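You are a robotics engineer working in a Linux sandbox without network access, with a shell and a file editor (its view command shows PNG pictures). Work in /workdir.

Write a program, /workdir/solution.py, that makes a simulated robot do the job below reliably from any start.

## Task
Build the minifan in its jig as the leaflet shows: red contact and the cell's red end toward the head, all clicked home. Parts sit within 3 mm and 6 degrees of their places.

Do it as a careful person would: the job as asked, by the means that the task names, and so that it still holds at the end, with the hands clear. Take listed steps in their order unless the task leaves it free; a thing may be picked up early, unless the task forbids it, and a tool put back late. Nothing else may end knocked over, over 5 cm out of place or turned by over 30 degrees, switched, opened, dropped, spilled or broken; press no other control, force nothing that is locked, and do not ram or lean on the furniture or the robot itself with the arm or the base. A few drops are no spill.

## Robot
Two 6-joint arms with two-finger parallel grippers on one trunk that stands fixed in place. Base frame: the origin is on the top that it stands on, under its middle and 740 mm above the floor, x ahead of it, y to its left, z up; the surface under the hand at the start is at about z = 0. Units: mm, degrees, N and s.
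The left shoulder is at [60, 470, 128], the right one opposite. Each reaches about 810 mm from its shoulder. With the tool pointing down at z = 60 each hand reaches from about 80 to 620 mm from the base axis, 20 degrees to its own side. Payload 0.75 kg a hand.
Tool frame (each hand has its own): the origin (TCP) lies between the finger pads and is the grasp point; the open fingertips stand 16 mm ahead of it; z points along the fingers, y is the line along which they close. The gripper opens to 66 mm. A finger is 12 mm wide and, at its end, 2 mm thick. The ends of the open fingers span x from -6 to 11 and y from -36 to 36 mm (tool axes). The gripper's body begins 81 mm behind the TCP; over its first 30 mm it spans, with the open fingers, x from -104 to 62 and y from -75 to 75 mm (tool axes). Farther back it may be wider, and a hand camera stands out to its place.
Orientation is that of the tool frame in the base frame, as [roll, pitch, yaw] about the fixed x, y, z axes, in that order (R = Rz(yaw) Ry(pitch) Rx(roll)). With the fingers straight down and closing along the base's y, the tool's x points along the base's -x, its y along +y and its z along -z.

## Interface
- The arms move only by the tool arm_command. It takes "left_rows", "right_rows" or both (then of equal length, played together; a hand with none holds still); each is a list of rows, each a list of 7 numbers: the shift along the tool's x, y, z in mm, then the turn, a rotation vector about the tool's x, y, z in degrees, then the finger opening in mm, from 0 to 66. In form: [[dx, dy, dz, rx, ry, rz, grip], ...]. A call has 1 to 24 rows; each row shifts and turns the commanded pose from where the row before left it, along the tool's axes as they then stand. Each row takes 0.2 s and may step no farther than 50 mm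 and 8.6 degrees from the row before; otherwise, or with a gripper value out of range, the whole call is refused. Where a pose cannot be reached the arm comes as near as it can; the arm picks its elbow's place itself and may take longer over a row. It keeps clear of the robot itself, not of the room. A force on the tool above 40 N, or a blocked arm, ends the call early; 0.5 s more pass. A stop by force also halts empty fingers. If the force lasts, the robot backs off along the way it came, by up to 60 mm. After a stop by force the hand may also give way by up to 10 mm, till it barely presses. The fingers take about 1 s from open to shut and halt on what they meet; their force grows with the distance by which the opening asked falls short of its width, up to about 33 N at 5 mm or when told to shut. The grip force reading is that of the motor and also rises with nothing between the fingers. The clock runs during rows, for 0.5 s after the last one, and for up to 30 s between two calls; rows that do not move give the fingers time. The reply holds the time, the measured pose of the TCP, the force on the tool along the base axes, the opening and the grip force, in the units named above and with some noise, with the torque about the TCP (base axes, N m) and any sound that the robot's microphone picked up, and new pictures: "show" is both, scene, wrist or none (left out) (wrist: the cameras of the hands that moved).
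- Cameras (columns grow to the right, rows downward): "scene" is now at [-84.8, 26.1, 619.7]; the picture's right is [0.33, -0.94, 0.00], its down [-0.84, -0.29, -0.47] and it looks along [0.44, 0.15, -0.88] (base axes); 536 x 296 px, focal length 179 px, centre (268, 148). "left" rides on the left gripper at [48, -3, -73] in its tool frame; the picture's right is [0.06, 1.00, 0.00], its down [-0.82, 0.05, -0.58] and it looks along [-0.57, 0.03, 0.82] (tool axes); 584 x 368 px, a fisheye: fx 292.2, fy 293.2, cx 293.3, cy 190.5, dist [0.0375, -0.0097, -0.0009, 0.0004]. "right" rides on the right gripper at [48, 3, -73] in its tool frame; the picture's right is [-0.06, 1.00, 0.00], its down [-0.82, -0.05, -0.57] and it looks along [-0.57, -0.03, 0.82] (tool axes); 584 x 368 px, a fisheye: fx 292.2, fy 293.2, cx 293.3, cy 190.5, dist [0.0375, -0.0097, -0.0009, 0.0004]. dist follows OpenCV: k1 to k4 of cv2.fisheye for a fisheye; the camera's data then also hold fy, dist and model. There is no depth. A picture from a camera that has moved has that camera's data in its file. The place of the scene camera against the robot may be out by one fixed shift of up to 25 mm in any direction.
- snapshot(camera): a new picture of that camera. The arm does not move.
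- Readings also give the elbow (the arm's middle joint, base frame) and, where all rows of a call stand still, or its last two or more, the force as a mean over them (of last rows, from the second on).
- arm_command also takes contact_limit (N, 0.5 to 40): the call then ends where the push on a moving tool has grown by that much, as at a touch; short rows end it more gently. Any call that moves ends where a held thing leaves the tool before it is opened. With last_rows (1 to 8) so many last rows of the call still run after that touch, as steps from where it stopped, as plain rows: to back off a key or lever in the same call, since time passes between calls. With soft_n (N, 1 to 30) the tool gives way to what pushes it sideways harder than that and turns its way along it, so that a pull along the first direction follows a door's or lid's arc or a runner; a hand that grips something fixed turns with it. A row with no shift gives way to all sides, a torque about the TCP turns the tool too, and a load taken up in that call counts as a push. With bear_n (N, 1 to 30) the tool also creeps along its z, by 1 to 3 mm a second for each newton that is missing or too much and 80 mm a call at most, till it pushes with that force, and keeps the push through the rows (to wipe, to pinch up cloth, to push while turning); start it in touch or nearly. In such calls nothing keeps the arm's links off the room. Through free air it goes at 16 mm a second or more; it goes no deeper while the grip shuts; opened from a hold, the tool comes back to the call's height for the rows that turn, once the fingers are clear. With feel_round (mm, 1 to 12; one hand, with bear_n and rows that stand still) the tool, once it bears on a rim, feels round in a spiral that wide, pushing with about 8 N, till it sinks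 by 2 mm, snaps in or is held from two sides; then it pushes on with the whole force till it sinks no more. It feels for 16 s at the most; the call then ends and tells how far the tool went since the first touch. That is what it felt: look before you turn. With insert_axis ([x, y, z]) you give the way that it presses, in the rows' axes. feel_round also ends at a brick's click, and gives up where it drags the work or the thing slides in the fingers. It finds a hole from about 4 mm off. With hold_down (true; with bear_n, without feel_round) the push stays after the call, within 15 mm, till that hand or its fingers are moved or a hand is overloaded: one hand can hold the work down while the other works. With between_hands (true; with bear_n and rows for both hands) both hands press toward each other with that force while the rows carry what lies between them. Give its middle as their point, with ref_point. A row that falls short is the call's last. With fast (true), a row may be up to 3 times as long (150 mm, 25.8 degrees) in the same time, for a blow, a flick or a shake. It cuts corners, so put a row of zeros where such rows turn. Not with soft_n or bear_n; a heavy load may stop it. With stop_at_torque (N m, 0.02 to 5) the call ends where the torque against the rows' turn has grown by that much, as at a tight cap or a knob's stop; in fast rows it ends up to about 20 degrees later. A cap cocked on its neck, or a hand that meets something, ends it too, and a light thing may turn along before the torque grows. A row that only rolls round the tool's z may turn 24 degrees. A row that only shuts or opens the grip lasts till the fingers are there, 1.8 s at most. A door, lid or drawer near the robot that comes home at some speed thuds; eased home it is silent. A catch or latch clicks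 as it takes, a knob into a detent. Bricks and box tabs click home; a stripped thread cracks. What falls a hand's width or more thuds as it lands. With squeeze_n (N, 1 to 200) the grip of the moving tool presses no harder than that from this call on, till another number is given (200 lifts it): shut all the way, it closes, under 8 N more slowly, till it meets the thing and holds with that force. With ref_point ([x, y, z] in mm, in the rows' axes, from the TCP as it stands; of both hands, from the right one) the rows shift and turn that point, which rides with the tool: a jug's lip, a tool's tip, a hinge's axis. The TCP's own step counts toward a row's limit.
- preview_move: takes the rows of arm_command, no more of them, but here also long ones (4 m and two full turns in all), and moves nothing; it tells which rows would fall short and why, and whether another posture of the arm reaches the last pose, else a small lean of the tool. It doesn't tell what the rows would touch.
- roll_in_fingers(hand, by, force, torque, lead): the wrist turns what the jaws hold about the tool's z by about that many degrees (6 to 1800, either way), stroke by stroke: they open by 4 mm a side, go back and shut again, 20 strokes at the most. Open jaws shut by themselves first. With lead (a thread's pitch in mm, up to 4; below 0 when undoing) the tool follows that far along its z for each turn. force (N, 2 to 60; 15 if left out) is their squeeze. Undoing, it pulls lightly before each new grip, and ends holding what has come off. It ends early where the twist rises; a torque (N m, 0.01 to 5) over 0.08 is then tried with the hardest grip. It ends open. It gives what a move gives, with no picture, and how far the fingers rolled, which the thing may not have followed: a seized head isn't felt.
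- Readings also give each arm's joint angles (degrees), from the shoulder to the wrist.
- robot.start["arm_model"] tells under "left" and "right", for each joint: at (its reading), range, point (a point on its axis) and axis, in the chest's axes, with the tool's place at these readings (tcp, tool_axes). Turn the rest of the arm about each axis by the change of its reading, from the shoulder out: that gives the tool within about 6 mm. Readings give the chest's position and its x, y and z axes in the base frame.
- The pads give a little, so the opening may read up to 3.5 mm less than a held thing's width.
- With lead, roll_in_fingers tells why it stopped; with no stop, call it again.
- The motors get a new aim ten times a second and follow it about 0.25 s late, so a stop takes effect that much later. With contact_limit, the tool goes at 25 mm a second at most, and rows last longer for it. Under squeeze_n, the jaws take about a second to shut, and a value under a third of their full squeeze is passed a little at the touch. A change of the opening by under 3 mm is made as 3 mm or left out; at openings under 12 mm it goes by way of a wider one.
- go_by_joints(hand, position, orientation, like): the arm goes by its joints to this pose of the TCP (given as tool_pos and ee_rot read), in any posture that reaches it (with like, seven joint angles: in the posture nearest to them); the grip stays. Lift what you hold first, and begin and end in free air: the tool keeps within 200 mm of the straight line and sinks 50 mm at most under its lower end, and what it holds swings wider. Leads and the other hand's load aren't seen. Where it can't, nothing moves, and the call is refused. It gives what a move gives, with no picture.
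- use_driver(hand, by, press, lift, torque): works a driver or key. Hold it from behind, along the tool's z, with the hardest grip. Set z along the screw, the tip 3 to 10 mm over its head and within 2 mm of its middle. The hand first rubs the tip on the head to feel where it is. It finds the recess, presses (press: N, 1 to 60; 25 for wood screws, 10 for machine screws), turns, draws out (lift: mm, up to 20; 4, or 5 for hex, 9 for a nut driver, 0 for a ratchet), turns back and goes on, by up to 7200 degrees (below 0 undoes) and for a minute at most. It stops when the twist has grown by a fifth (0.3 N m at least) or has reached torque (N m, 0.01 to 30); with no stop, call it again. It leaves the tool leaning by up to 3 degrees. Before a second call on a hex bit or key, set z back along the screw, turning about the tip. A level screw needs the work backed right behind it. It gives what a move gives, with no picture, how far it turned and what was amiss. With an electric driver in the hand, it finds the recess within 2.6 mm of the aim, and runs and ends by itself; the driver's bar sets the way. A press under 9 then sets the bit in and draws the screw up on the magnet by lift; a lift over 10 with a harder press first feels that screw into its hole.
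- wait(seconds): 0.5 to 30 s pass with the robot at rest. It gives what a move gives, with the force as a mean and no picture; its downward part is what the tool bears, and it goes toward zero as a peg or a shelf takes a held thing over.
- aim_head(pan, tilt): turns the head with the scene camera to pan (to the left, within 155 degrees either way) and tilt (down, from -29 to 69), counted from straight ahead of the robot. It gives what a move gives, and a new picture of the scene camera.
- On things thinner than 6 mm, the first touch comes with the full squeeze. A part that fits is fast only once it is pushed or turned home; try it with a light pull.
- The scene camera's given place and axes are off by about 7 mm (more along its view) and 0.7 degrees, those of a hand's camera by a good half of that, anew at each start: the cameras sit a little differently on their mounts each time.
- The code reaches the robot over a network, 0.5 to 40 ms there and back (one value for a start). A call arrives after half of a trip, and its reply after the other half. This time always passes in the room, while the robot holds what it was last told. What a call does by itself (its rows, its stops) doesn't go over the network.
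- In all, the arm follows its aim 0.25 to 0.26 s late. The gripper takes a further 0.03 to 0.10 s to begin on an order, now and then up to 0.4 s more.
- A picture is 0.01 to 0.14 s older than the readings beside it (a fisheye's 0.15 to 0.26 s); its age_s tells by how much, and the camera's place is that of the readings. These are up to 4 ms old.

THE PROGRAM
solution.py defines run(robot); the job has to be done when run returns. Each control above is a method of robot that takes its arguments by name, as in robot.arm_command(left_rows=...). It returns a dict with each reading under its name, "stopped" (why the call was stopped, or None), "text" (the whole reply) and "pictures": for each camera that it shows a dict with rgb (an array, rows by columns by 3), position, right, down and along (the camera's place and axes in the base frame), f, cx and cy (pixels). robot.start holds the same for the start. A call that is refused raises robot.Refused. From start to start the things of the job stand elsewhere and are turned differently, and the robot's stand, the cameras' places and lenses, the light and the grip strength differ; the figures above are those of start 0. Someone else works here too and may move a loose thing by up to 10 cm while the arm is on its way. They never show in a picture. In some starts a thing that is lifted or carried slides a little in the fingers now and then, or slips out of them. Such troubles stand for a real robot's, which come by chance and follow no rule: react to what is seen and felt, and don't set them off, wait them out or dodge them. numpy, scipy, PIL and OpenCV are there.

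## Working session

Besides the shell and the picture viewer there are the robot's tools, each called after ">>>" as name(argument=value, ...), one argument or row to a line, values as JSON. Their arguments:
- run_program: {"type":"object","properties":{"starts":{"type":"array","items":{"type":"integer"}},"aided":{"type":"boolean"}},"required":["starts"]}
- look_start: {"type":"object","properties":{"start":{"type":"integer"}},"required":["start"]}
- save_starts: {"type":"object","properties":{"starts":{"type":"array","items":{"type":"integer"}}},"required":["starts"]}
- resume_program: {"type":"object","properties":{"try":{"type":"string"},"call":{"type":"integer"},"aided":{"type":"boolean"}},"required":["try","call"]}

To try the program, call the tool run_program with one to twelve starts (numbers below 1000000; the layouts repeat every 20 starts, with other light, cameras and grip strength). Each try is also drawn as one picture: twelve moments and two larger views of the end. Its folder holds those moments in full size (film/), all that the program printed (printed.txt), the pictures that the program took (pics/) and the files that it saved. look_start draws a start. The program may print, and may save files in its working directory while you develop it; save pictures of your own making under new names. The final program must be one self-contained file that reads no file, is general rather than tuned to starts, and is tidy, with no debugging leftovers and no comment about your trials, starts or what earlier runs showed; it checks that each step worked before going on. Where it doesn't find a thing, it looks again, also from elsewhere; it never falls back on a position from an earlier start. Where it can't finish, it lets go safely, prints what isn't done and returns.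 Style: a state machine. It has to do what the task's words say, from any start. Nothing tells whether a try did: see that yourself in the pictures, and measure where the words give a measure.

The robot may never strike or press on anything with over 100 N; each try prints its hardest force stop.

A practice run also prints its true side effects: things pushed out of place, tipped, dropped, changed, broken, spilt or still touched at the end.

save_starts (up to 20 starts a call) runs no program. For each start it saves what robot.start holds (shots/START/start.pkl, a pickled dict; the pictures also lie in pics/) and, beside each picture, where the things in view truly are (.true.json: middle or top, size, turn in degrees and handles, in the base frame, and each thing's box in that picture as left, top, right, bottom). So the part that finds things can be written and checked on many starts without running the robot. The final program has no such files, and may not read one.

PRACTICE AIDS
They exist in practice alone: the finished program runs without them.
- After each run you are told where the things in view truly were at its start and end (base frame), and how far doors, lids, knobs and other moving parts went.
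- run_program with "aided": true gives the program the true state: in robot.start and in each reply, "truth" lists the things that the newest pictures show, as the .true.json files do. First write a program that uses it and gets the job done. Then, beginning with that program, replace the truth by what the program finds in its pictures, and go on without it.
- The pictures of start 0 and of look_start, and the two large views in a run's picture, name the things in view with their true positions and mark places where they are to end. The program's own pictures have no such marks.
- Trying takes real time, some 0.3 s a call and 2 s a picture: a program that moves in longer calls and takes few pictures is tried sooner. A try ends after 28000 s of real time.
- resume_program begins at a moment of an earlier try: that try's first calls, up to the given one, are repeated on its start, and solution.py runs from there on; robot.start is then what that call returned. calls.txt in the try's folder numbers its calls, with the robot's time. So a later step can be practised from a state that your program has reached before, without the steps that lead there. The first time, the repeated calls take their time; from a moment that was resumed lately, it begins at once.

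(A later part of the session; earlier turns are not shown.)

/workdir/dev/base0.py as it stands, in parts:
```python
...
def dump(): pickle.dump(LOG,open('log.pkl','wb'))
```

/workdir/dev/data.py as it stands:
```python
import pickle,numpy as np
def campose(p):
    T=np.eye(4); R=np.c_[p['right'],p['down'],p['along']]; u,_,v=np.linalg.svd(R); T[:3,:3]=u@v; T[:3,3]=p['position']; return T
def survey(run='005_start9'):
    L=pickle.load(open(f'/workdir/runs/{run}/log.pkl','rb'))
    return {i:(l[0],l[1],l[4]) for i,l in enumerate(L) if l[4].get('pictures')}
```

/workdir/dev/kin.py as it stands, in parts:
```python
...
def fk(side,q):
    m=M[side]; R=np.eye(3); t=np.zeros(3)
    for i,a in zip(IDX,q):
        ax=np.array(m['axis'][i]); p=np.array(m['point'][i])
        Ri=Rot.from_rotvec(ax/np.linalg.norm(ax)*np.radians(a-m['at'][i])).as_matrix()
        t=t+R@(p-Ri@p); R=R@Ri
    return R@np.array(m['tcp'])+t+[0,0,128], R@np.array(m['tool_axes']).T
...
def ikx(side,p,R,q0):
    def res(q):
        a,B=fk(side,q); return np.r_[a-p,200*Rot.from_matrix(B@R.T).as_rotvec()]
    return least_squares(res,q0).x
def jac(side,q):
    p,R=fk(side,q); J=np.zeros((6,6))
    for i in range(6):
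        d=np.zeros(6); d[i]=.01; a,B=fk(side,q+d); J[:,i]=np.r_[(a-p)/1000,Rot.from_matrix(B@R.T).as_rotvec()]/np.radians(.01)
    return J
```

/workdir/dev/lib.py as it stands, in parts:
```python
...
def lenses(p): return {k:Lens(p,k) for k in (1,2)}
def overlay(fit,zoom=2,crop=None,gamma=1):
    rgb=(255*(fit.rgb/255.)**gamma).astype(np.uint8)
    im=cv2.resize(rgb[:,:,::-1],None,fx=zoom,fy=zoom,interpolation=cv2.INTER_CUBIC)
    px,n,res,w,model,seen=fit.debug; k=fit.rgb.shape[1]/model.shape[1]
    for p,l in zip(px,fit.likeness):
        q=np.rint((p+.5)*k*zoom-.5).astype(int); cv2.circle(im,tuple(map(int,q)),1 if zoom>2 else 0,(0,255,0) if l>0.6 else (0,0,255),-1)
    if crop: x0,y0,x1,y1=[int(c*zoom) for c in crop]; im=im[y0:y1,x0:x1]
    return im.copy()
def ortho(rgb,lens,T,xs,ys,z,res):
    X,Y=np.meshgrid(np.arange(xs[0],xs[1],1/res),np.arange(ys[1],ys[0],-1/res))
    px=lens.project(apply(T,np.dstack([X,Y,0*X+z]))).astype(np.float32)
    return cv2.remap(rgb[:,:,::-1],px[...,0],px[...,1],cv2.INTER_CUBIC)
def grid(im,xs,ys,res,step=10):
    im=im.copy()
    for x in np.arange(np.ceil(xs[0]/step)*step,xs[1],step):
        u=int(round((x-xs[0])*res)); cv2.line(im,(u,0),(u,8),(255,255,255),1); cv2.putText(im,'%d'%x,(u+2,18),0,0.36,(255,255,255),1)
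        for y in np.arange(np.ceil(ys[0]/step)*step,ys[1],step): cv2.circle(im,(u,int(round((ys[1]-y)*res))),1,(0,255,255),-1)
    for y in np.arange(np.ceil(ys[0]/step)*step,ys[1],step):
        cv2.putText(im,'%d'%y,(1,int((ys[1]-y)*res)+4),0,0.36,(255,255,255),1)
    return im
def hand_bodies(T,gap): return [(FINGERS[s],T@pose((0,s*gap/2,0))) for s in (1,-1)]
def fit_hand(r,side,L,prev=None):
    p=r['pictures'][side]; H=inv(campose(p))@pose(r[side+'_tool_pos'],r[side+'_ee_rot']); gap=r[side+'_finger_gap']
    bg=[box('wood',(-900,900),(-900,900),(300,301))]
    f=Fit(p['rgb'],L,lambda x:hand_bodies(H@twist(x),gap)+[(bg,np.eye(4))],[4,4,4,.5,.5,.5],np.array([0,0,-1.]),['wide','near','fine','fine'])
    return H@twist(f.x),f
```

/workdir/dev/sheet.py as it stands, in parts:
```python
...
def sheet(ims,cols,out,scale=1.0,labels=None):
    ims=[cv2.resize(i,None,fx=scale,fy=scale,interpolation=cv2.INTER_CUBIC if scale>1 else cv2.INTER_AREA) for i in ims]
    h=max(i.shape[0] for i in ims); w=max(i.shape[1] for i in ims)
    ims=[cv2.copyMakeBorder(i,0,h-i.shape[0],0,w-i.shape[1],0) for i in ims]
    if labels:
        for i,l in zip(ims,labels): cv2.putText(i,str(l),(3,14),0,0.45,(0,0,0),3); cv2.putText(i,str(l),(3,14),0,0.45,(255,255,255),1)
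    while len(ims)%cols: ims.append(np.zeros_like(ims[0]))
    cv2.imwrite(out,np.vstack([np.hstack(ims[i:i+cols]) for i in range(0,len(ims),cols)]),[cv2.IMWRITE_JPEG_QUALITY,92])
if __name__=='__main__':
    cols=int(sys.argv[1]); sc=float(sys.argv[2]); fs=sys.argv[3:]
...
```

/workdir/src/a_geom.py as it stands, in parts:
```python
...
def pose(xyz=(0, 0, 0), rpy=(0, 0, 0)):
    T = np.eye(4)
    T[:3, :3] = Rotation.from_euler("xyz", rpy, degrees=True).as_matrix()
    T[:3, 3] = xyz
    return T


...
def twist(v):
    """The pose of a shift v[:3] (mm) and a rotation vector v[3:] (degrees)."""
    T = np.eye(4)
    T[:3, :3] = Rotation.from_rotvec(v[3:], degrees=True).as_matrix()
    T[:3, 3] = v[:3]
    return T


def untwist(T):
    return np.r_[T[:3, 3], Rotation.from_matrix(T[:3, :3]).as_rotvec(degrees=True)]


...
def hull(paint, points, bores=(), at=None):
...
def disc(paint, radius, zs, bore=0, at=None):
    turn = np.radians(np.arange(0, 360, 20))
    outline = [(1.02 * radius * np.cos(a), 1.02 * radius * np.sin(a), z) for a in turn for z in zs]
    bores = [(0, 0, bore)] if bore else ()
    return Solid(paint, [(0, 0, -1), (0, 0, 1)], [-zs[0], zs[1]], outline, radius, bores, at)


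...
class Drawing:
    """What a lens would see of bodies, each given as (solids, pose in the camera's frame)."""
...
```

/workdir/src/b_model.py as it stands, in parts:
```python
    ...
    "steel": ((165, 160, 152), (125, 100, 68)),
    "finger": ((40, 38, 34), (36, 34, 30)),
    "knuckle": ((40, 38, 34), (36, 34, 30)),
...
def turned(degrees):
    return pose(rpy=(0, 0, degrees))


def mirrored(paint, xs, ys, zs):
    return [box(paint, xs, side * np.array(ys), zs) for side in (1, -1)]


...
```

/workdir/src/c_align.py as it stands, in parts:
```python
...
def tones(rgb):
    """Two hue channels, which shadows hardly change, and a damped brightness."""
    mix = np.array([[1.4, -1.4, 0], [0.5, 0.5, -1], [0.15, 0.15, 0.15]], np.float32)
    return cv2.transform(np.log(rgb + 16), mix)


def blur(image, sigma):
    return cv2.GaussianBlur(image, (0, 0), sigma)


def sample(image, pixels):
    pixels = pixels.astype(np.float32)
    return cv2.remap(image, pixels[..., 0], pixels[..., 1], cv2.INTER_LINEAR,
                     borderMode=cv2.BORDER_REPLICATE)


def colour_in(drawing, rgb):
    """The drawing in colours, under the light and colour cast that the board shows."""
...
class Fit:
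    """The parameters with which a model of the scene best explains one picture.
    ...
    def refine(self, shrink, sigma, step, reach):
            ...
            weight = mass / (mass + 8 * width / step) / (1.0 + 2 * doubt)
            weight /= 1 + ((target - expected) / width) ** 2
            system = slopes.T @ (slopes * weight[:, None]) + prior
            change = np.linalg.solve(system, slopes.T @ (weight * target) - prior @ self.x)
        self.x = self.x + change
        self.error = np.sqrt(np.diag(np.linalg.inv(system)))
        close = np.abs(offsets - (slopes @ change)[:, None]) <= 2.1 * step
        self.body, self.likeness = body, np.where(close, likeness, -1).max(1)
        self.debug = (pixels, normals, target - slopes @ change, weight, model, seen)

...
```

View /workdir/pics/a.png

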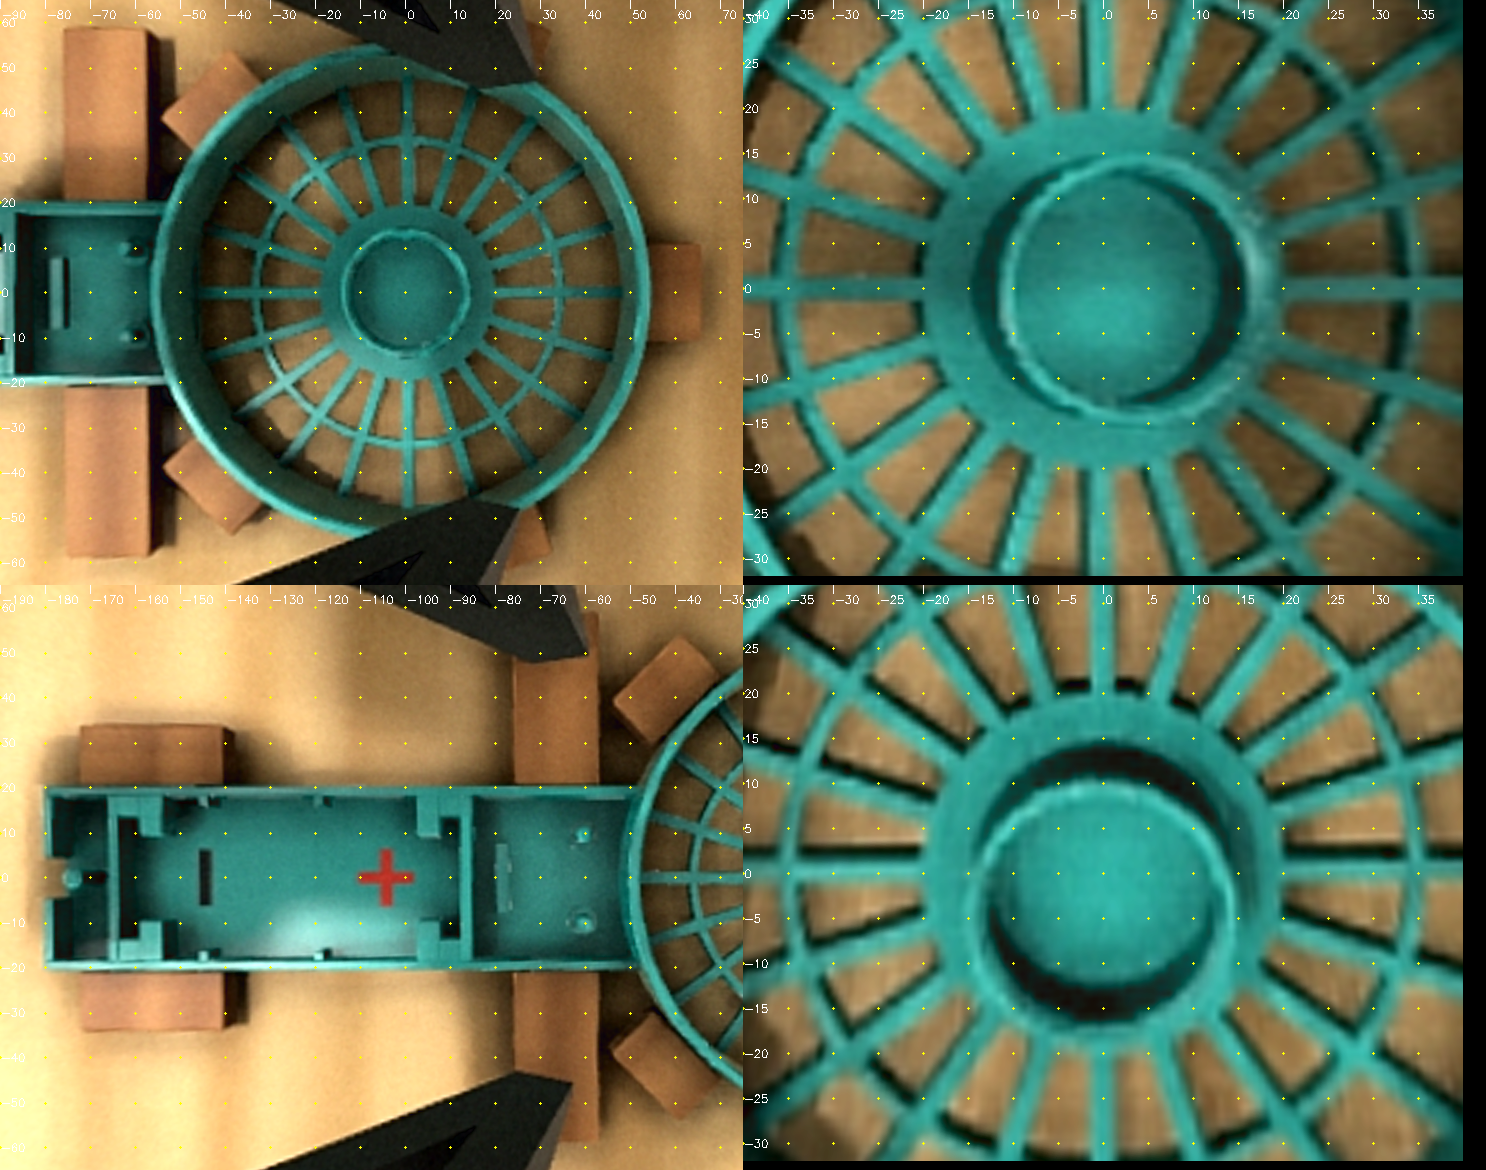

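```bash
cd /workdir/dev; cat > pmodel.py <<'EOF'
D0=dict(
 b_x0=-227,b_x1=83,
 s_R=52,s_r=49.7,s_h=16,s_hub=19.5,s_fl=2.3,s_cupR=14,s_cupr=12.3,s_cuph=7,s_sp=1.2,s_m0=33.5,s_m1=35.3,s_tail=-177,s_w=20,s_wi=18,s_wh=9.8,s_notch=4.5,s_tin=-175,
 s_a0=-163.3,s_a1=-161,s_a2=-156.7,s_a3=-151.5,s_b0=-85,s_b1=-87.3,s_b2=-91.7,s_b3=-96.7,s_sy=13.2,s_by=9.3,s_bh=9.8,s_px=-169.5,s_pr=1.9,s_ph=12.5,
 s_qx=-61,s_qy=9.5,s_qr=1.7,s_qh=10,s_sh=5,s_sr=3,s_l0=-79.5,s_l1=-77,s_ly=7.7,s_plus=-105,s_minus=-146,s_ml=6.4,s_mw=1.25,
 j_h=7,j_r0=52.4,j_r1=65,j_w=11,j_a1=62,j_a2=135,j_w2=10,j_r2=66,j_x0=-76,j_x1=-57,j_y=58.5,j_x2=-172,j_x3=-140,j_y2=34,j_in=20.3,
 motor_R=12,motor_h=12,motor_r1=4,motor_h1=15.5,motor_r2=2.5,motor_h2=25,
 clamp_R=17.5,clamp_h=15,clamp_r=4.7,
 rotor_R=12,rotor_h=15,rotor_z=5,rotor_p=22,rotor_L=44,rotor_w=9.5,rotor_w0=4,rotor_m=34,rotor_w1=4.5,rotor_a=0,rotor_x=18,rotor_y=155,
 grille_R=52,grille_r=49.7,grille_z0=4,grille_z1=27,grille_t=2.2,grille_hub=19,grille_b=13,grille_h=37,grille_sp=1.2,grille_m0=33.5,grille_m1=35.3,grille_lip=49.3,grille_x=6,grille_y=290,
 cap_R=16,cap_h=12,
 pcb_X=12,pcb_Y=14,pcb_t=1.8,pcb_hx=7.5,pcb_hy=9.5,pcb_hr=2.2,pcb_sx=0,pcb_s=6,pcb_sh=9,pcb_r=2.6,pcb_h=15,pcb_u=-8.5,pcb_uy=3.7,pcb_uh=4.5,
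 button_R=6.5,button_h=12,
 cover_X=15,cover_Y=20,cover_h=20,cover_r=7.2,cover_z=3,cover_hx=0,
 lid_X=47,lid_Y=20,lid_h=20,lid_z=3,
 eye_x0=4.5,eye_x1=15.5,eye_Y=7.5,eye_h=13,eye_r=2.3,eye_R=8,eye_cx=-7.5,eye_b=4.3,eye_z0=2,eye_z1=8,eye_n=4,
 red_X=1.7,red_Y=12.8,red_h=17,red_py=5,red_pz=14,red_HX=7,red_HY=18,red_hx=2.6,red_hy=13.5,red_Hh=7,
 cell_R=9,cell_L=32.5,cell_e=22,cell_HX=25,cell_HY=12.5,cell_hy=8,cell_Hh=4,
)
def spokes(paint,r0,r1,half,zs): return [box(paint,(r0,r1),(-half,half),zs,at=turned(a)) for a in range(0,360,18)]
def frame(paint,X,Y,x,y,h): return [box(paint,(s*x,s*X),(-Y,Y),(0,h)) for s in (1,-1)]+mirrored(paint,(-X,X),(y,Y),(0,h))
def build(dd,only=None):
    d=type('D',(),dd); o={}
    def want(k): return only is None or only==k
    if want('b'): o['b']=[box('wood',(d.b_x0,d.b_x1),(-370,370),(-21,0))]
    if want('j'):
        o['j']=[box('block',(d.j_r0,d.j_r1),(-d.j_w,d.j_w),(0,d.j_h),at=turned(a)) for a in (0,d.j_a1,-d.j_a1)]+[box('block',(d.j_r0,d.j_r2),(-d.j_w2,d.j_w2),(0,d.j_h),at=turned(a)) for a in (d.j_a2,-d.j_a2)]+mirrored('block',(d.j_x0,d.j_x1),(d.j_in,d.j_y),(0,d.j_h))+mirrored('block',(d.j_x2,d.j_x3),(d.j_in,d.j_y2),(0,d.j_h))
    if want('s'):
        F=d.s_fl
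        o['s']=[disc('teal',d.s_R,(0,d.s_h),d.s_r),disc('gap',50,(0,0.1)),disc('teal floor',d.s_hub,(0,F)),disc('teal',d.s_cupR,(0,d.s_cuph),d.s_cupr),disc('teal floor',d.s_m1,(0,F),d.s_m0),*spokes('teal floor',18,50,d.s_sp,(0,F)),
         box('teal floor',(d.s_tail,-47),(-d.s_w+.1,d.s_w-.1),(0,F),at=None,bores=[(0,0,51)]),*mirrored('teal',(d.s_tail,-47.5),(d.s_wi,d.s_w),(0,d.s_wh)),*mirrored('teal',(d.s_tail,d.s_tin),(d.s_notch,19),(0,d.s_wh)),
         box('teal',(d.s_a0,d.s_a1),(-19,19),(0,d.s_bh)),box('teal',(d.s_b1,d.s_b0),(-19,19),(0,d.s_bh)),
         *mirrored('teal',(d.s_a0,d.s_a3),(d.s_sy,19),(0,d.s_bh)),*mirrored('teal',(d.s_a2,d.s_a3),(d.s_by,19),(0,d.s_bh)),
         *mirrored('teal',(d.s_b3,d.s_b0),(d.s_sy,19),(0,d.s_bh)),*mirrored('teal',(d.s_b3,d.s_b2),(d.s_by,19),(0,d.s_bh)),
         *mirrored('hole',(d.s_a1,d.s_a2),(d.s_by,d.s_sy),(0,F+.1)),*mirrored('hole',(d.s_b2,d.s_b1),(d.s_by,d.s_sy),(0,F+.1)),
         disc('teal',d.s_pr,(0,d.s_ph),at=pose((d.s_px,0,0))),*[disc('teal',d.s_qr,(0,d.s_qh),at=pose((d.s_qx,s*d.s_qy,0))) for s in (1,-1)],
         *[disc('teal floor',d.s_sr,(0,d.s_sh),at=pose((d.s_qx,s*d.s_qy,0))) for s in (1,-1)],box('teal floor',(d.s_l0,d.s_l1),(-d.s_ly,d.s_ly),(0,d.s_sh)),
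         box('red',(d.s_plus-d.s_mw,d.s_plus+d.s_mw),(-d.s_ml,d.s_ml),(0,F+.1)),box('red',(d.s_plus-d.s_ml,d.s_plus+d.s_ml),(-d.s_mw,d.s_mw),(0,F+.1)),
         box('black',(d.s_minus-d.s_mw,d.s_minus+d.s_mw),(-d.s_ml,d.s_ml),(0,F+.1))]
    if want('motor'): o['motor']=[disc('steel',d.motor_R,(0,d.motor_h)),disc('brass',d.motor_r1,(1,d.motor_h1)),disc('brass',d.motor_r2,(1,d.motor_h2))]
    if want('clamp'): o['clamp']=[disc('grey',d.clamp_R,(0,d.clamp_h),d.clamp_r),disc('hole',9,(0,1))]
    if want('rotor'):
        pts=[(x,s*y,z) for x,y in [(10,d.rotor_w0),(d.rotor_m,d.rotor_w),(d.rotor_L,d.rotor_w1)] for s in (1,-1) for z in (-.6,.6)]
        o['rotor']=[disc('yellow',d.rotor_R,(0,d.rotor_h))]+[hull('yellow',pts,at=turned(-90+72*k+d.rotor_a)@pose((0,0,d.rotor_z),(d.rotor_p,0,0))) for k in range(5)]
    if want('grille'):
        zs=(d.grille_z1-d.grille_t,d.grille_z1)
        o['grille']=[disc('white',d.grille_R,(d.grille_z0,d.grille_z1),d.grille_r),disc('white',d.grille_lip,(0,d.grille_z0),d.grille_lip-2),disc('white',d.grille_hub,zs),disc('white',d.grille_m1,zs,d.grille_m0),disc('white',d.grille_b,(zs[0],d.grille_h)),*spokes('white',18,50,d.grille_sp,zs)]
    if want('cap'): o['cap']=[disc('teal',d.cap_R,(0,d.cap_h))]
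    if want('pcb'): o['pcb']=[box('green',(-d.pcb_X,d.pcb_X),(-d.pcb_Y,d.pcb_Y),(0,d.pcb_t),bores=[(d.pcb_hx,s*d.pcb_hy,d.pcb_hr) for s in (1,-1)]),box('switch',(d.pcb_sx-d.pcb_s,d.pcb_sx+d.pcb_s),(-d.pcb_s,d.pcb_s),(1,d.pcb_sh)),disc('black',d.pcb_r,(1,d.pcb_h),at=pose((d.pcb_sx,0,0))),box('steel',(-d.pcb_X,d.pcb_u),(-d.pcb_uy,d.pcb_uy),(1,d.pcb_uh))]
    if want('button'): o['button']=[disc('orange',d.button_R,(0,d.button_h))]
    if want('cover'): o['cover']=[box('white',(-d.cover_X,d.cover_X),(-d.cover_Y,d.cover_Y),(d.cover_z,d.cover_h)),disc('hole',d.cover_r,(5,d.cover_h+.1),at=pose((d.cover_hx,0,0))),box('white',(-d.cover_X+2,d.cover_X-2),(-17.7,17.7),(0,5))]
    if want('lid'): o['lid']=[box('white',(-d.lid_X,d.lid_X),(-d.lid_Y,d.lid_Y),(d.lid_z,d.lid_h)),box('white',(-d.lid_X+2,d.lid_X-2),(-17.7,17.7),(0,5))]
    if want('eye'): o['eye']=[box('orange',(d.eye_x0,d.eye_x1),(-d.eye_Y,d.eye_Y),(0,d.eye_h),bores=[((d.eye_x0+d.eye_x1)/2,0,d.eye_r)]),disc('orange',d.eye_R,(d.eye_z0,d.eye_z1),d.eye_b,at=pose((d.eye_cx,0,0))),box('orange',(d.eye_cx+6,d.eye_x0+1),(-d.eye_n,d.eye_n),(d.eye_z0,d.eye_z1))]
    if want('red'):
        o['red']=[s for c,y in (('red',0),('black',-80)) for s in [box(c,(-d.red_X,d.red_X),(y-d.red_Y,y+d.red_Y),(0,d.red_h)),box('tin',(-d.red_X-.2,d.red_X+.2),(y-d.red_py,y+d.red_py),(3,d.red_pz))]]
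        for y in (0,-80):
            for s in frame('block',d.red_HX,d.red_HY,d.red_hx,d.red_hy,d.red_Hh): s.at=pose((0,y,0)); o['red'].append(s)
    if want('cell'):
        A=pose((0,0,d.cell_R),(0,90,0))
        o['cell']=[disc('blue',d.cell_R,(-d.cell_L,d.cell_e),at=A),disc('red',d.cell_R,(d.cell_e,d.cell_L),at=A),disc('tin',7,(-d.cell_L-.1,0),at=A)]+mirrored('block',(-d.cell_HX,d.cell_HX),(d.cell_hy,d.cell_HY),(0,d.cell_Hh))
    AT=dict(motor=(-87,120),pcb=(-172,120),red=(-117,-125),cell=(-2,-305),eye=(-137,-295),clamp=(-97,200),rotor=(d.rotor_x,d.rotor_y),grille=(d.grille_x,d.grille_y),cap=(-112,285),button=(-177,200),cover=(23,-120),lid=(0,-212))
    return {k:(v,pose((*AT.get(k,(0,0)),0))) for k,v in o.items()}
EOF
sed -i 's|    "finger": (|    "switch": ((125, 120, 112), (26, 24, 20)),\n    "tin": ((135, 110, 75), (115, 90, 55)),\n    "finger": (|' ../src/b_model.py
cat > bundle.py <<'EOF'
from lib import *
import os
exec(open('/workdir/dev/pmodel.py').read())
S=survey(); L=lenses(S[45][2]['pictures']['left'])
HH={'left':fit_hand(S[45][2],'left',L)[0],'right':fit_hand(S[15][2],'right',L)[0]}
J=pose((447,75,21))
D=dict(D0); X={}
if os.path.exists('bundle.pkl'): d,X=pickle.load(open('bundle.pkl','rb')); D.update({k:v for k,v in d.items() if k in D})
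for a in sys.argv[2:]: k,v=a.split('='); D[k]=D0[k]=float(v)
names=list(D); SP=np.array([8,8,8,2,2,2.])
def fitview(i,M):
    tag,side,r=S[i]; p=r['pictures'][side]; T0=inv(campose(p))@J; Tt=inv(J)@pose(r[side+'_tool_pos'])
    W=lambda x:T0@Tt@twist(x)@inv(Tt)
    place=lambda x,M=M:[(s,W(x)@T) for s,T in M.values()]+hand_bodies(HH[side],66)
    f=Fit(p['rgb'],L,place,SP,T0[:3,2],['near','fine','fine'] if i in X else ['wide','wide','wide','near','near','fine','fine'],X.get(i))
    X[i]=f.x; f.W=W(f.x); return f,place,W
def prof(m,px,n): return sample(m,px[:,None]+n[:,None]*np.arange(-2.5,2.6,.5)[:,None])
if __name__=='__main__':
  for it in range(int(sys.argv[1])):
    M=build(D); keys=list(M); DL=0.6
    alt={n:build({**D,n:D[n]+DL*(4 if n in('rotor_p',) else 1)},n.split('_')[0]) for n in names}
    A=np.zeros((len(names),)*2); b=np.zeros(len(names)); sup=[]
    for i in S:
        f,place,W=fitview(i,M); f.refine(1,1.0,.5,7); X[i]=f.x
        px,n,res,w,model,seen=f.debug; sup.append(round(float((f.likeness>.6).mean()),2))
        rgb=f.rgb.astype(np.float32); x0=f.x
        rend=lambda bodies:tones(blur(colour_in(Drawing(L[1],bodies,f.up),rgb),1.0))
        bodies=place(x0); m0=rend(bodies); P0=prof(m0,px,n)
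        def shift(m):
            P1=prof(m,px,n); G=np.gradient((P0+P1)/2,axis=1)/.5
            return -((P1-P0)*G).sum((1,2))/((G*G).sum((1,2))+1e-5)
        cols={}
        for k,nm in enumerate(names):
            key=nm.split('_')[0]; bi=keys.index(key)
            if (f.body==bi).sum()<(150 if key=='s' else 50): continue
            bb=list(bodies); s,T=alt[nm][key]; bb[bi]=(s,W(x0)@T)
            cols[k]=shift(rend(bb))/(DL*(4 if nm in('rotor_p',) else 1))*(f.body==bi)
        Jc=f.slopes; ks=list(cols); Jp=np.stack([cols[k] for k in ks],1)
        C=np.linalg.inv(Jc.T@(Jc*w[:,None])+np.diag(SP**-2.)); B=Jp.T@(Jc*w[:,None])
        A[np.ix_(ks,ks)]+=Jp.T@(Jp*w[:,None])-B@C@B.T; b[ks]+=Jp.T@(w*res)
    dx=np.linalg.solve(A+np.eye(len(names))*3,b); sd=np.sqrt(np.diag(np.linalg.inv(A+np.eye(len(names))*.2)))
    for nm,v in zip(names,dx): D[nm]+=float(np.clip(v,-1.5,1.5))
    print(it,np.mean(sup),np.abs(dx).max(),flush=True); pickle.dump((D,X),open('bundle.pkl','wb'))
  print(sup); print(' '.join(f'{n}={D[n]:.1f}'+('?' if s>.4 else '') for n,s in zip(names,sd)))
EOF
sed -i 's/        self.debug = (pixels/        self.slopes = slopes\n        self.debug = (pixels/' ../src/c_align.py
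export OMP_NUM_THREADS=1 OPENBLAS_NUM_THREADS=1; time python3 bundle.py 4
```

```text
0 0.8580769230769233 0.501526696886838
1 0.8630769230769231 0.5280679993467347
2 0.8673076923076923 0.5339792948963408
3 0.8688461538461538 0.5477724904028984
[0.85, 0.89, 0.84, 0.92, 0.88, 0.88, 0.85, 0.89, 0.93, 0.9, 0.86, 0.87, 0.9, 0.93, 0.92, 0.92, 0.89, 0.86, 0.91, 0.9, 0.85, 0.88, 0.9, 0.9, 0.88, 0.85, 0.84, 0.88, 0.92, 0.91, 0.92, 0.88, 0.83, 0.8, 0.81, 0.85, 0.85, 0.87, 0.84, 0.83, 0.82, 0.85, 0.87, 0.79, 0.9, 0.8, 0.86, 0.84, 0.85, 0.87, 0.87, 0.78]
b_x0=-226.7 b_x1=83.0 s_R=52.1 s_r=49.6 s_h=16.0 s_hub=19.8 s_fl=2.6 s_cupR=14.6 s_cupr=12.2 s_cuph=6.8 s_sp=1.3 s_m0=33.9 s_m1=35.9 s_tail=-177.4 s_w=20.1 s_wi=17.9 s_wh=9.5 s_notch=4.7 s_tin=-175.7 s_a0=-164.1 s_a1=-161.7 s_a2=-157.2 s_a3=-152.1 s_b0=-84.9 s_b1=-87.6 s_b2=-91.8 s_b3=-97.0 s_sy=13.2 s_by=9.3 s_bh=9.4 s_px=-169.7 s_pr=2.0 s_ph=11.8 s_qx=-60.5 s_qy=9.5 s_qr=1.7 s_qh=9.6 s_sh=5.1 s_sr=3.2 s_l0=-80.0 s_l1=-77.0 s_ly=8.0 s_plus=-104.9 s_minus=-145.9 s_ml=6.3 s_mw=1.4 j_h=6.9 j_r0=52.7 j_r1=65.8 j_w=11.2 j_a1=62.4 j_a2=135.0 j_w2=10.9 j_r2=66.1 j_x0=-76.1 j_x1=-56.8 j_y=58.9 j_x2=-172.0 j_x3=-139.9 j_y2=34.0 j_in=20.1 motor_R=12.0 motor_h=12.3 motor_r1=3.7 motor_h1=16.3 motor_r2=2.4 motor_h2=24.5 clamp_R=17.3 clamp_h=15.3 clamp_r=4.8 rotor_R=12.6 rotor_h=14.6 rotor_z=4.5 rotor_p=19.9 rotor_L=44.0 rotor_w=10.8 rotor_w0=4.4 rotor_m=34.5 rotor_w1=5.2 rotor_a=-0.1 rotor_x=17.2 rotor_y=155.1 grille_R=52.1 grille_r=49.5 grille_z0=3.9 grille_z1=27.5 grille_t=2.3 grille_hub=19.2 grille_b=12.9 grille_h=36.7 grille_sp=1.4 grille_m0=33.8 grille_m1=36.0 grille_lip=49.3 grille_x=6.1 grille_y=290.1 cap_R=15.7 cap_h=11.2 pcb_X=11.8 pcb_Y=14.0 pcb_t=2.1 pcb_hx=7.5 pcb_hy=9.4 pcb_hr=2.1 pcb_sx=0.1 pcb_s=6.0 pcb_sh=10.1 pcb_r=2.4 pcb_h=14.6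 pcb_u=-8.0 pcb_uy=3.6 pcb_uh=4.4 button_R=6.5 button_h=11.5 cover_X=15.2 cover_Y=20.0 cover_h=19.9 cover_r=7.1 cover_z=4.3 cover_hx=-0.1 lid_X=47.1 lid_Y=20.0 lid_h=20.1 lid_z=4.4 eye_x0=4.6 eye_x1=15.4 eye_Y=7.1 eye_h=13.1 eye_r=2.2 eye_R=8.2 eye_cx=-7.5 eye_b=4.1 eye_z0=1.1 eye_z1=6.7 eye_n=4.2 red_X=1.8 red_Y=12.8 red_h=16.9 red_py=5.1 red_pz=14.5 red_HX=7.4 red_HY=18.4 red_hx=2.6 red_hy=14.0 red_Hh=5.8 cell_R=9.1 cell_L=32.4 cell_e=21.3 cell_HX=25.9 cell_HY=13.1 cell_hy=7.5 cell_Hh=4.8
real	8m7.753s
user	8m5.560s
sys	0m0.518s
```

```bash
cd /workdir/dev; export OMP_NUM_THREADS=1 OPENBLAS_NUM_THREADS=1; cat > t3.py <<'EOF'
import sys; sys.argv=sys.argv[:1]
from bundle import *
M=build(D); ims=[]
for i in S:
    f,place,W=fitview(i,M); r=S[i][2]; s=S[i][1]
    if i%3==0: print(i,s[0],r[s+'_tool_pos'],f.x)
    if i in (11,31,53,32,29,6,9,2,30,5,36,60):
        big=i in (31,53,32,6,5,36,60)
        c=(190,100,390,280) if big else (240,145,340,235); z=2 if big else 4
        if i==36: c=(190,150,390,330)
        ims.append(overlay(f,z,c))
        if i in (11,31,32,6):
            m=colour_in(f.drawing,f.rgb.astype(np.float32)).astype(np.uint8)[c[1]:c[3],c[0]:c[2],::-1]; ims.append(cv2.resize(m,None,fx=z,fy=z))
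sheet(ims,4,'../pics/a.png')
EOF
python3 t3.py
```

```text
3 r [271.5, -129.7, 73.8] [ -1.72 -11.02  -0.69   1.2    4.12  -1.71]
6 r [384.4, -139.3, 78.5] [ -1.34 -10.26  -1.09   2.16   3.84  -1.19]
9 r [469.1, -117.4, 80.6] [ 7.8  -3.44  5.55  3.51  2.48 -0.49]
12 r [325.5, -203.4, 77.3] [ 6.9  -1.89  4.66  3.02  2.17 -1.63]
15 r [337.0, -53.3, 80.5] [ 1.05 -5.27 -2.76  0.74  3.77 -1.47]
18 r [445.0, -230.5, 77.9] [-0.89 -4.55 -3.49  2.05  2.64 -1.97]
21 r [489.8, -45.4, 79.7] [ 2.23 -0.09  0.76  2.37  3.53  0.49]
24 r [362.0, -48.2, 79.9] [ 1.12  1.    3.64  2.53  3.82 -0.11]
27 l [279.7, 277.8, 75.4] [ 3.13  0.94 -3.54 -0.28 -0.16  2.27]
30 l [288.1, 197.8, 77.5] [ 3.27  0.84 -3.17 -0.27 -0.15  2.19]
36 l [347.7, 77.0, 77.6] [ 2.19  0.78 -3.57  0.31 -0.11  2.25]
39 l [449.6, 127.9, 78.3] [-0.61  0.   -3.99 -0.    0.82  2.06]
42 l [291.8, 125.3, 71.7] [-0.45  0.28 -4.    0.11  0.59  2.15]
45 l [288.5, 73.8, 84.5] [ 2.4   3.18 -3.62 -0.65  0.42  2.27]
48 l [408.3, 78.3, 82.4] [ 2.05  3.27 -3.66 -0.58  0.59  2.24]
51 l [371.1, 75.0, 67.6] [ 0.26  3.35 -3.48  0.3   0.54  2.27]
54 l [369.8, 193.9, 80.7] [ 1.81  3.17 -3.74 -0.49  0.47  2.28]
57 l [357.4, 280.3, 86.0] [ 1.81  3.12 -4.02 -0.58  0.75  2.27]
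60 l [461.0, 365.3, 100.7] [ 1.87  2.02 -3.93 -0.69  0.89  2.11]
```

View /workdir/pics/a.png

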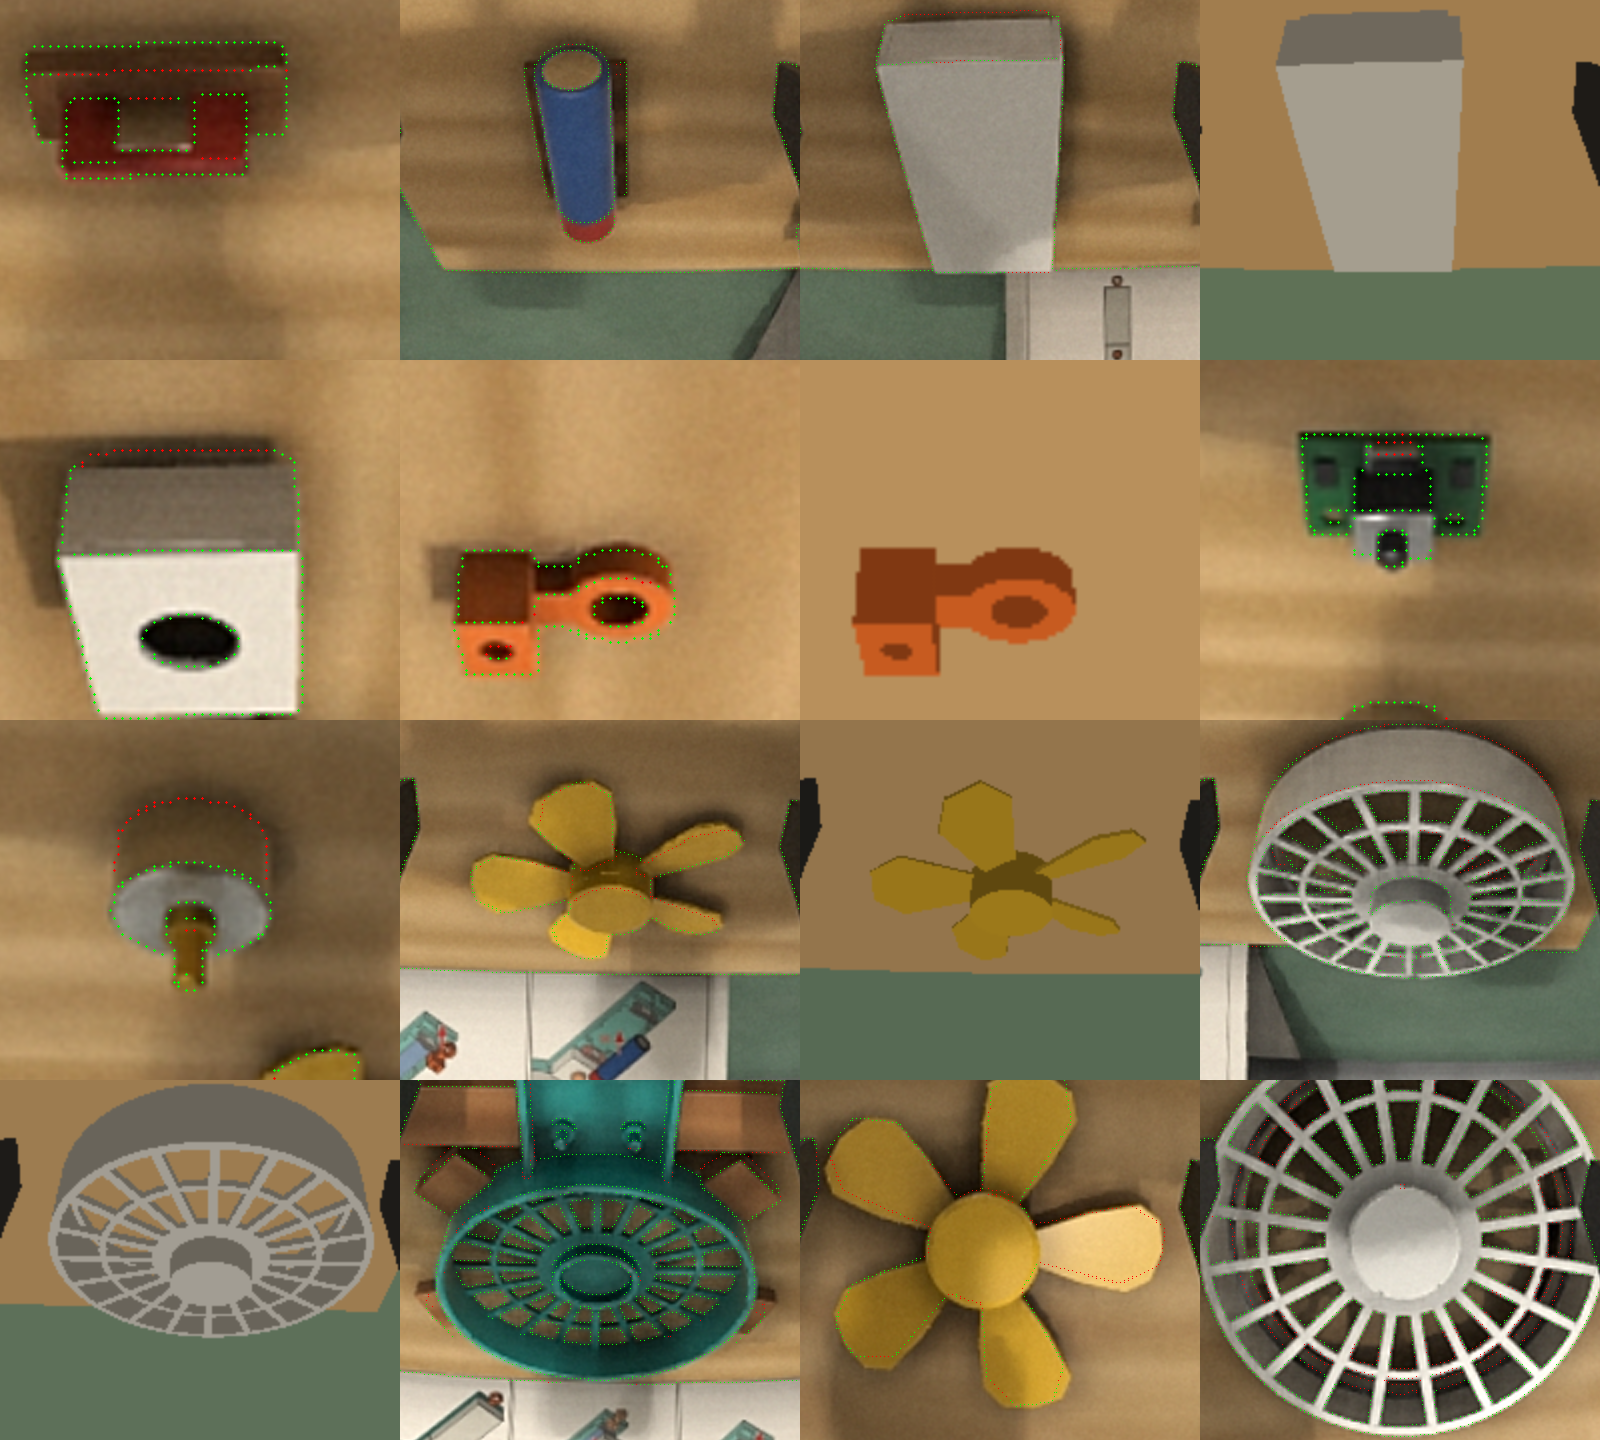

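```bash
cd /workdir/dev; export OMP_NUM_THREADS=1 OPENBLAS_NUM_THREADS=1; cat > t4.py <<'EOF'
import sys; sys.argv=sys.argv[:1]
from bundle import *
import kin
from scipy.optimize import least_squares
M=build(D); obs={'left':[],'right':[]}
for i in S:
    f,place,W=fitview(i,M); r=S[i][2]; s=S[i][1]
    Tr=pose(r[s+'_tool_pos'],r[s+'_ee_rot']); q=kin.ikx(s,Tr[:3,3],Tr[:3,:3],np.array(r[s+'_joint angles'])[kin.IDX])
    C=inv(Tr)@campose(r['pictures'][s])
    obs[s].append((q,J@inv(f.W)@inv(C),f.error,i))
    if i in (53,31):
        ims=[ortho(r['pictures'][s]['rgb'],L[1],f.W@M['rotor'][1]@turned(-90+72*k)@pose((0,0,4.5),(20,0,0)),(5,50),(-16,16),0,7) for k in range(5)]
        globals()['im%d'%i]=[grid(a,(5,50),(-16,16),7,5) for a in ims]
sheet(im53+im31,5,'../pics/a.png')
pickle.dump(obs,open('obs.pkl','wb'))
def FK(s,q):
    p,R=kin.fk(s,q); T=np.eye(4); T[:3,:3]=R; T[:3,3]=p; return T
for s in obs:
  for mode in (0,1,2):
    def res(v):
        o=[]
        for q,T,e,i in obs[s]:
            dq=v[:6].copy()
            if mode>=1: dq+=v[12:18]*kin.jac(s,q)[2]*2
            B=twist(v[18:24]) if mode==2 else np.eye(4)
            d=untwist(B@FK(s,q+dq)@twist(v[6:12])@inv(T)); P=B@FK(s,q+dq)@twist(v[6:12])
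            o.append(np.r_[P[:3,3]-T[:3,3],d[3:]*3])
        return np.r_[np.ravel(o),v[:6]/10,v[6:9]/10,v[9:12]/1,v[12:18]/5,v[18:21]/10,v[21:]/3]
    a=least_squares(res,np.zeros(24),max_nfev=8); R=a.fun[:-24].reshape(-1,6)
    print(s,mode,a.x[:12 if mode==0 else 18 if mode==1 else 24],'rms',R.std(0)/[1,1,1,3,3,3])
EOF
python3 t4.py
```

```text
left 0 [ 0.2  -0.1   0.26 -0.01 -0.64 -2.    0.8   0.96 -4.24  0.03  0.35  0.02] rms [0.39 0.36 0.32 0.08 0.12 0.05]
left 1 [ 0.19 -0.28  0.3   0.05 -0.71 -2.01  0.83  1.01 -4.18  0.01  0.36  0.02  0.   -0.18  0.03  0.86 -1.1   0.  ] rms [0.31 0.31 0.27 0.08 0.12 0.06]
left 2 [ 0.16 -0.09  0.23  0.04 -0.64 -2.24  0.73  1.17 -2.83  0.02  0.36  0.02 -0.   -0.11  0.15  0.43 -0.35 -0.   -0.38 -0.89  1.49 -0.07 -0.04  0.19] rms [0.19 0.18 0.26 0.06 0.11 0.05]
right 0 [ 2.    0.68 -0.42 -4.81 -0.2   2.79 -0.49  4.71 -0.42  0.17 -0.16  0.03] rms [0.66 0.69 0.84 0.2  0.22 0.11]
right 1 [ 2.01  0.2   0.34 -4.8  -0.33  2.79 -0.48  4.69 -0.24  0.16 -0.16  0.03 -0.   -0.47  1.21  0.39 -2.72 -0.  ] rms [0.62 0.68 0.79 0.19 0.21 0.12]
right 2 [ 1.74  0.48 -0.41 -4.34 -0.28  2.07 -0.37  4.31  1.36  0.06 -0.19  0.02  0.   -0.18  0.37 -0.22 -0.3   0.   -0.81  1.3  -2.73 -0.39 -0.36 -0.34] rms [0.17 0.25 0.24 0.05 0.1  0.05]
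```

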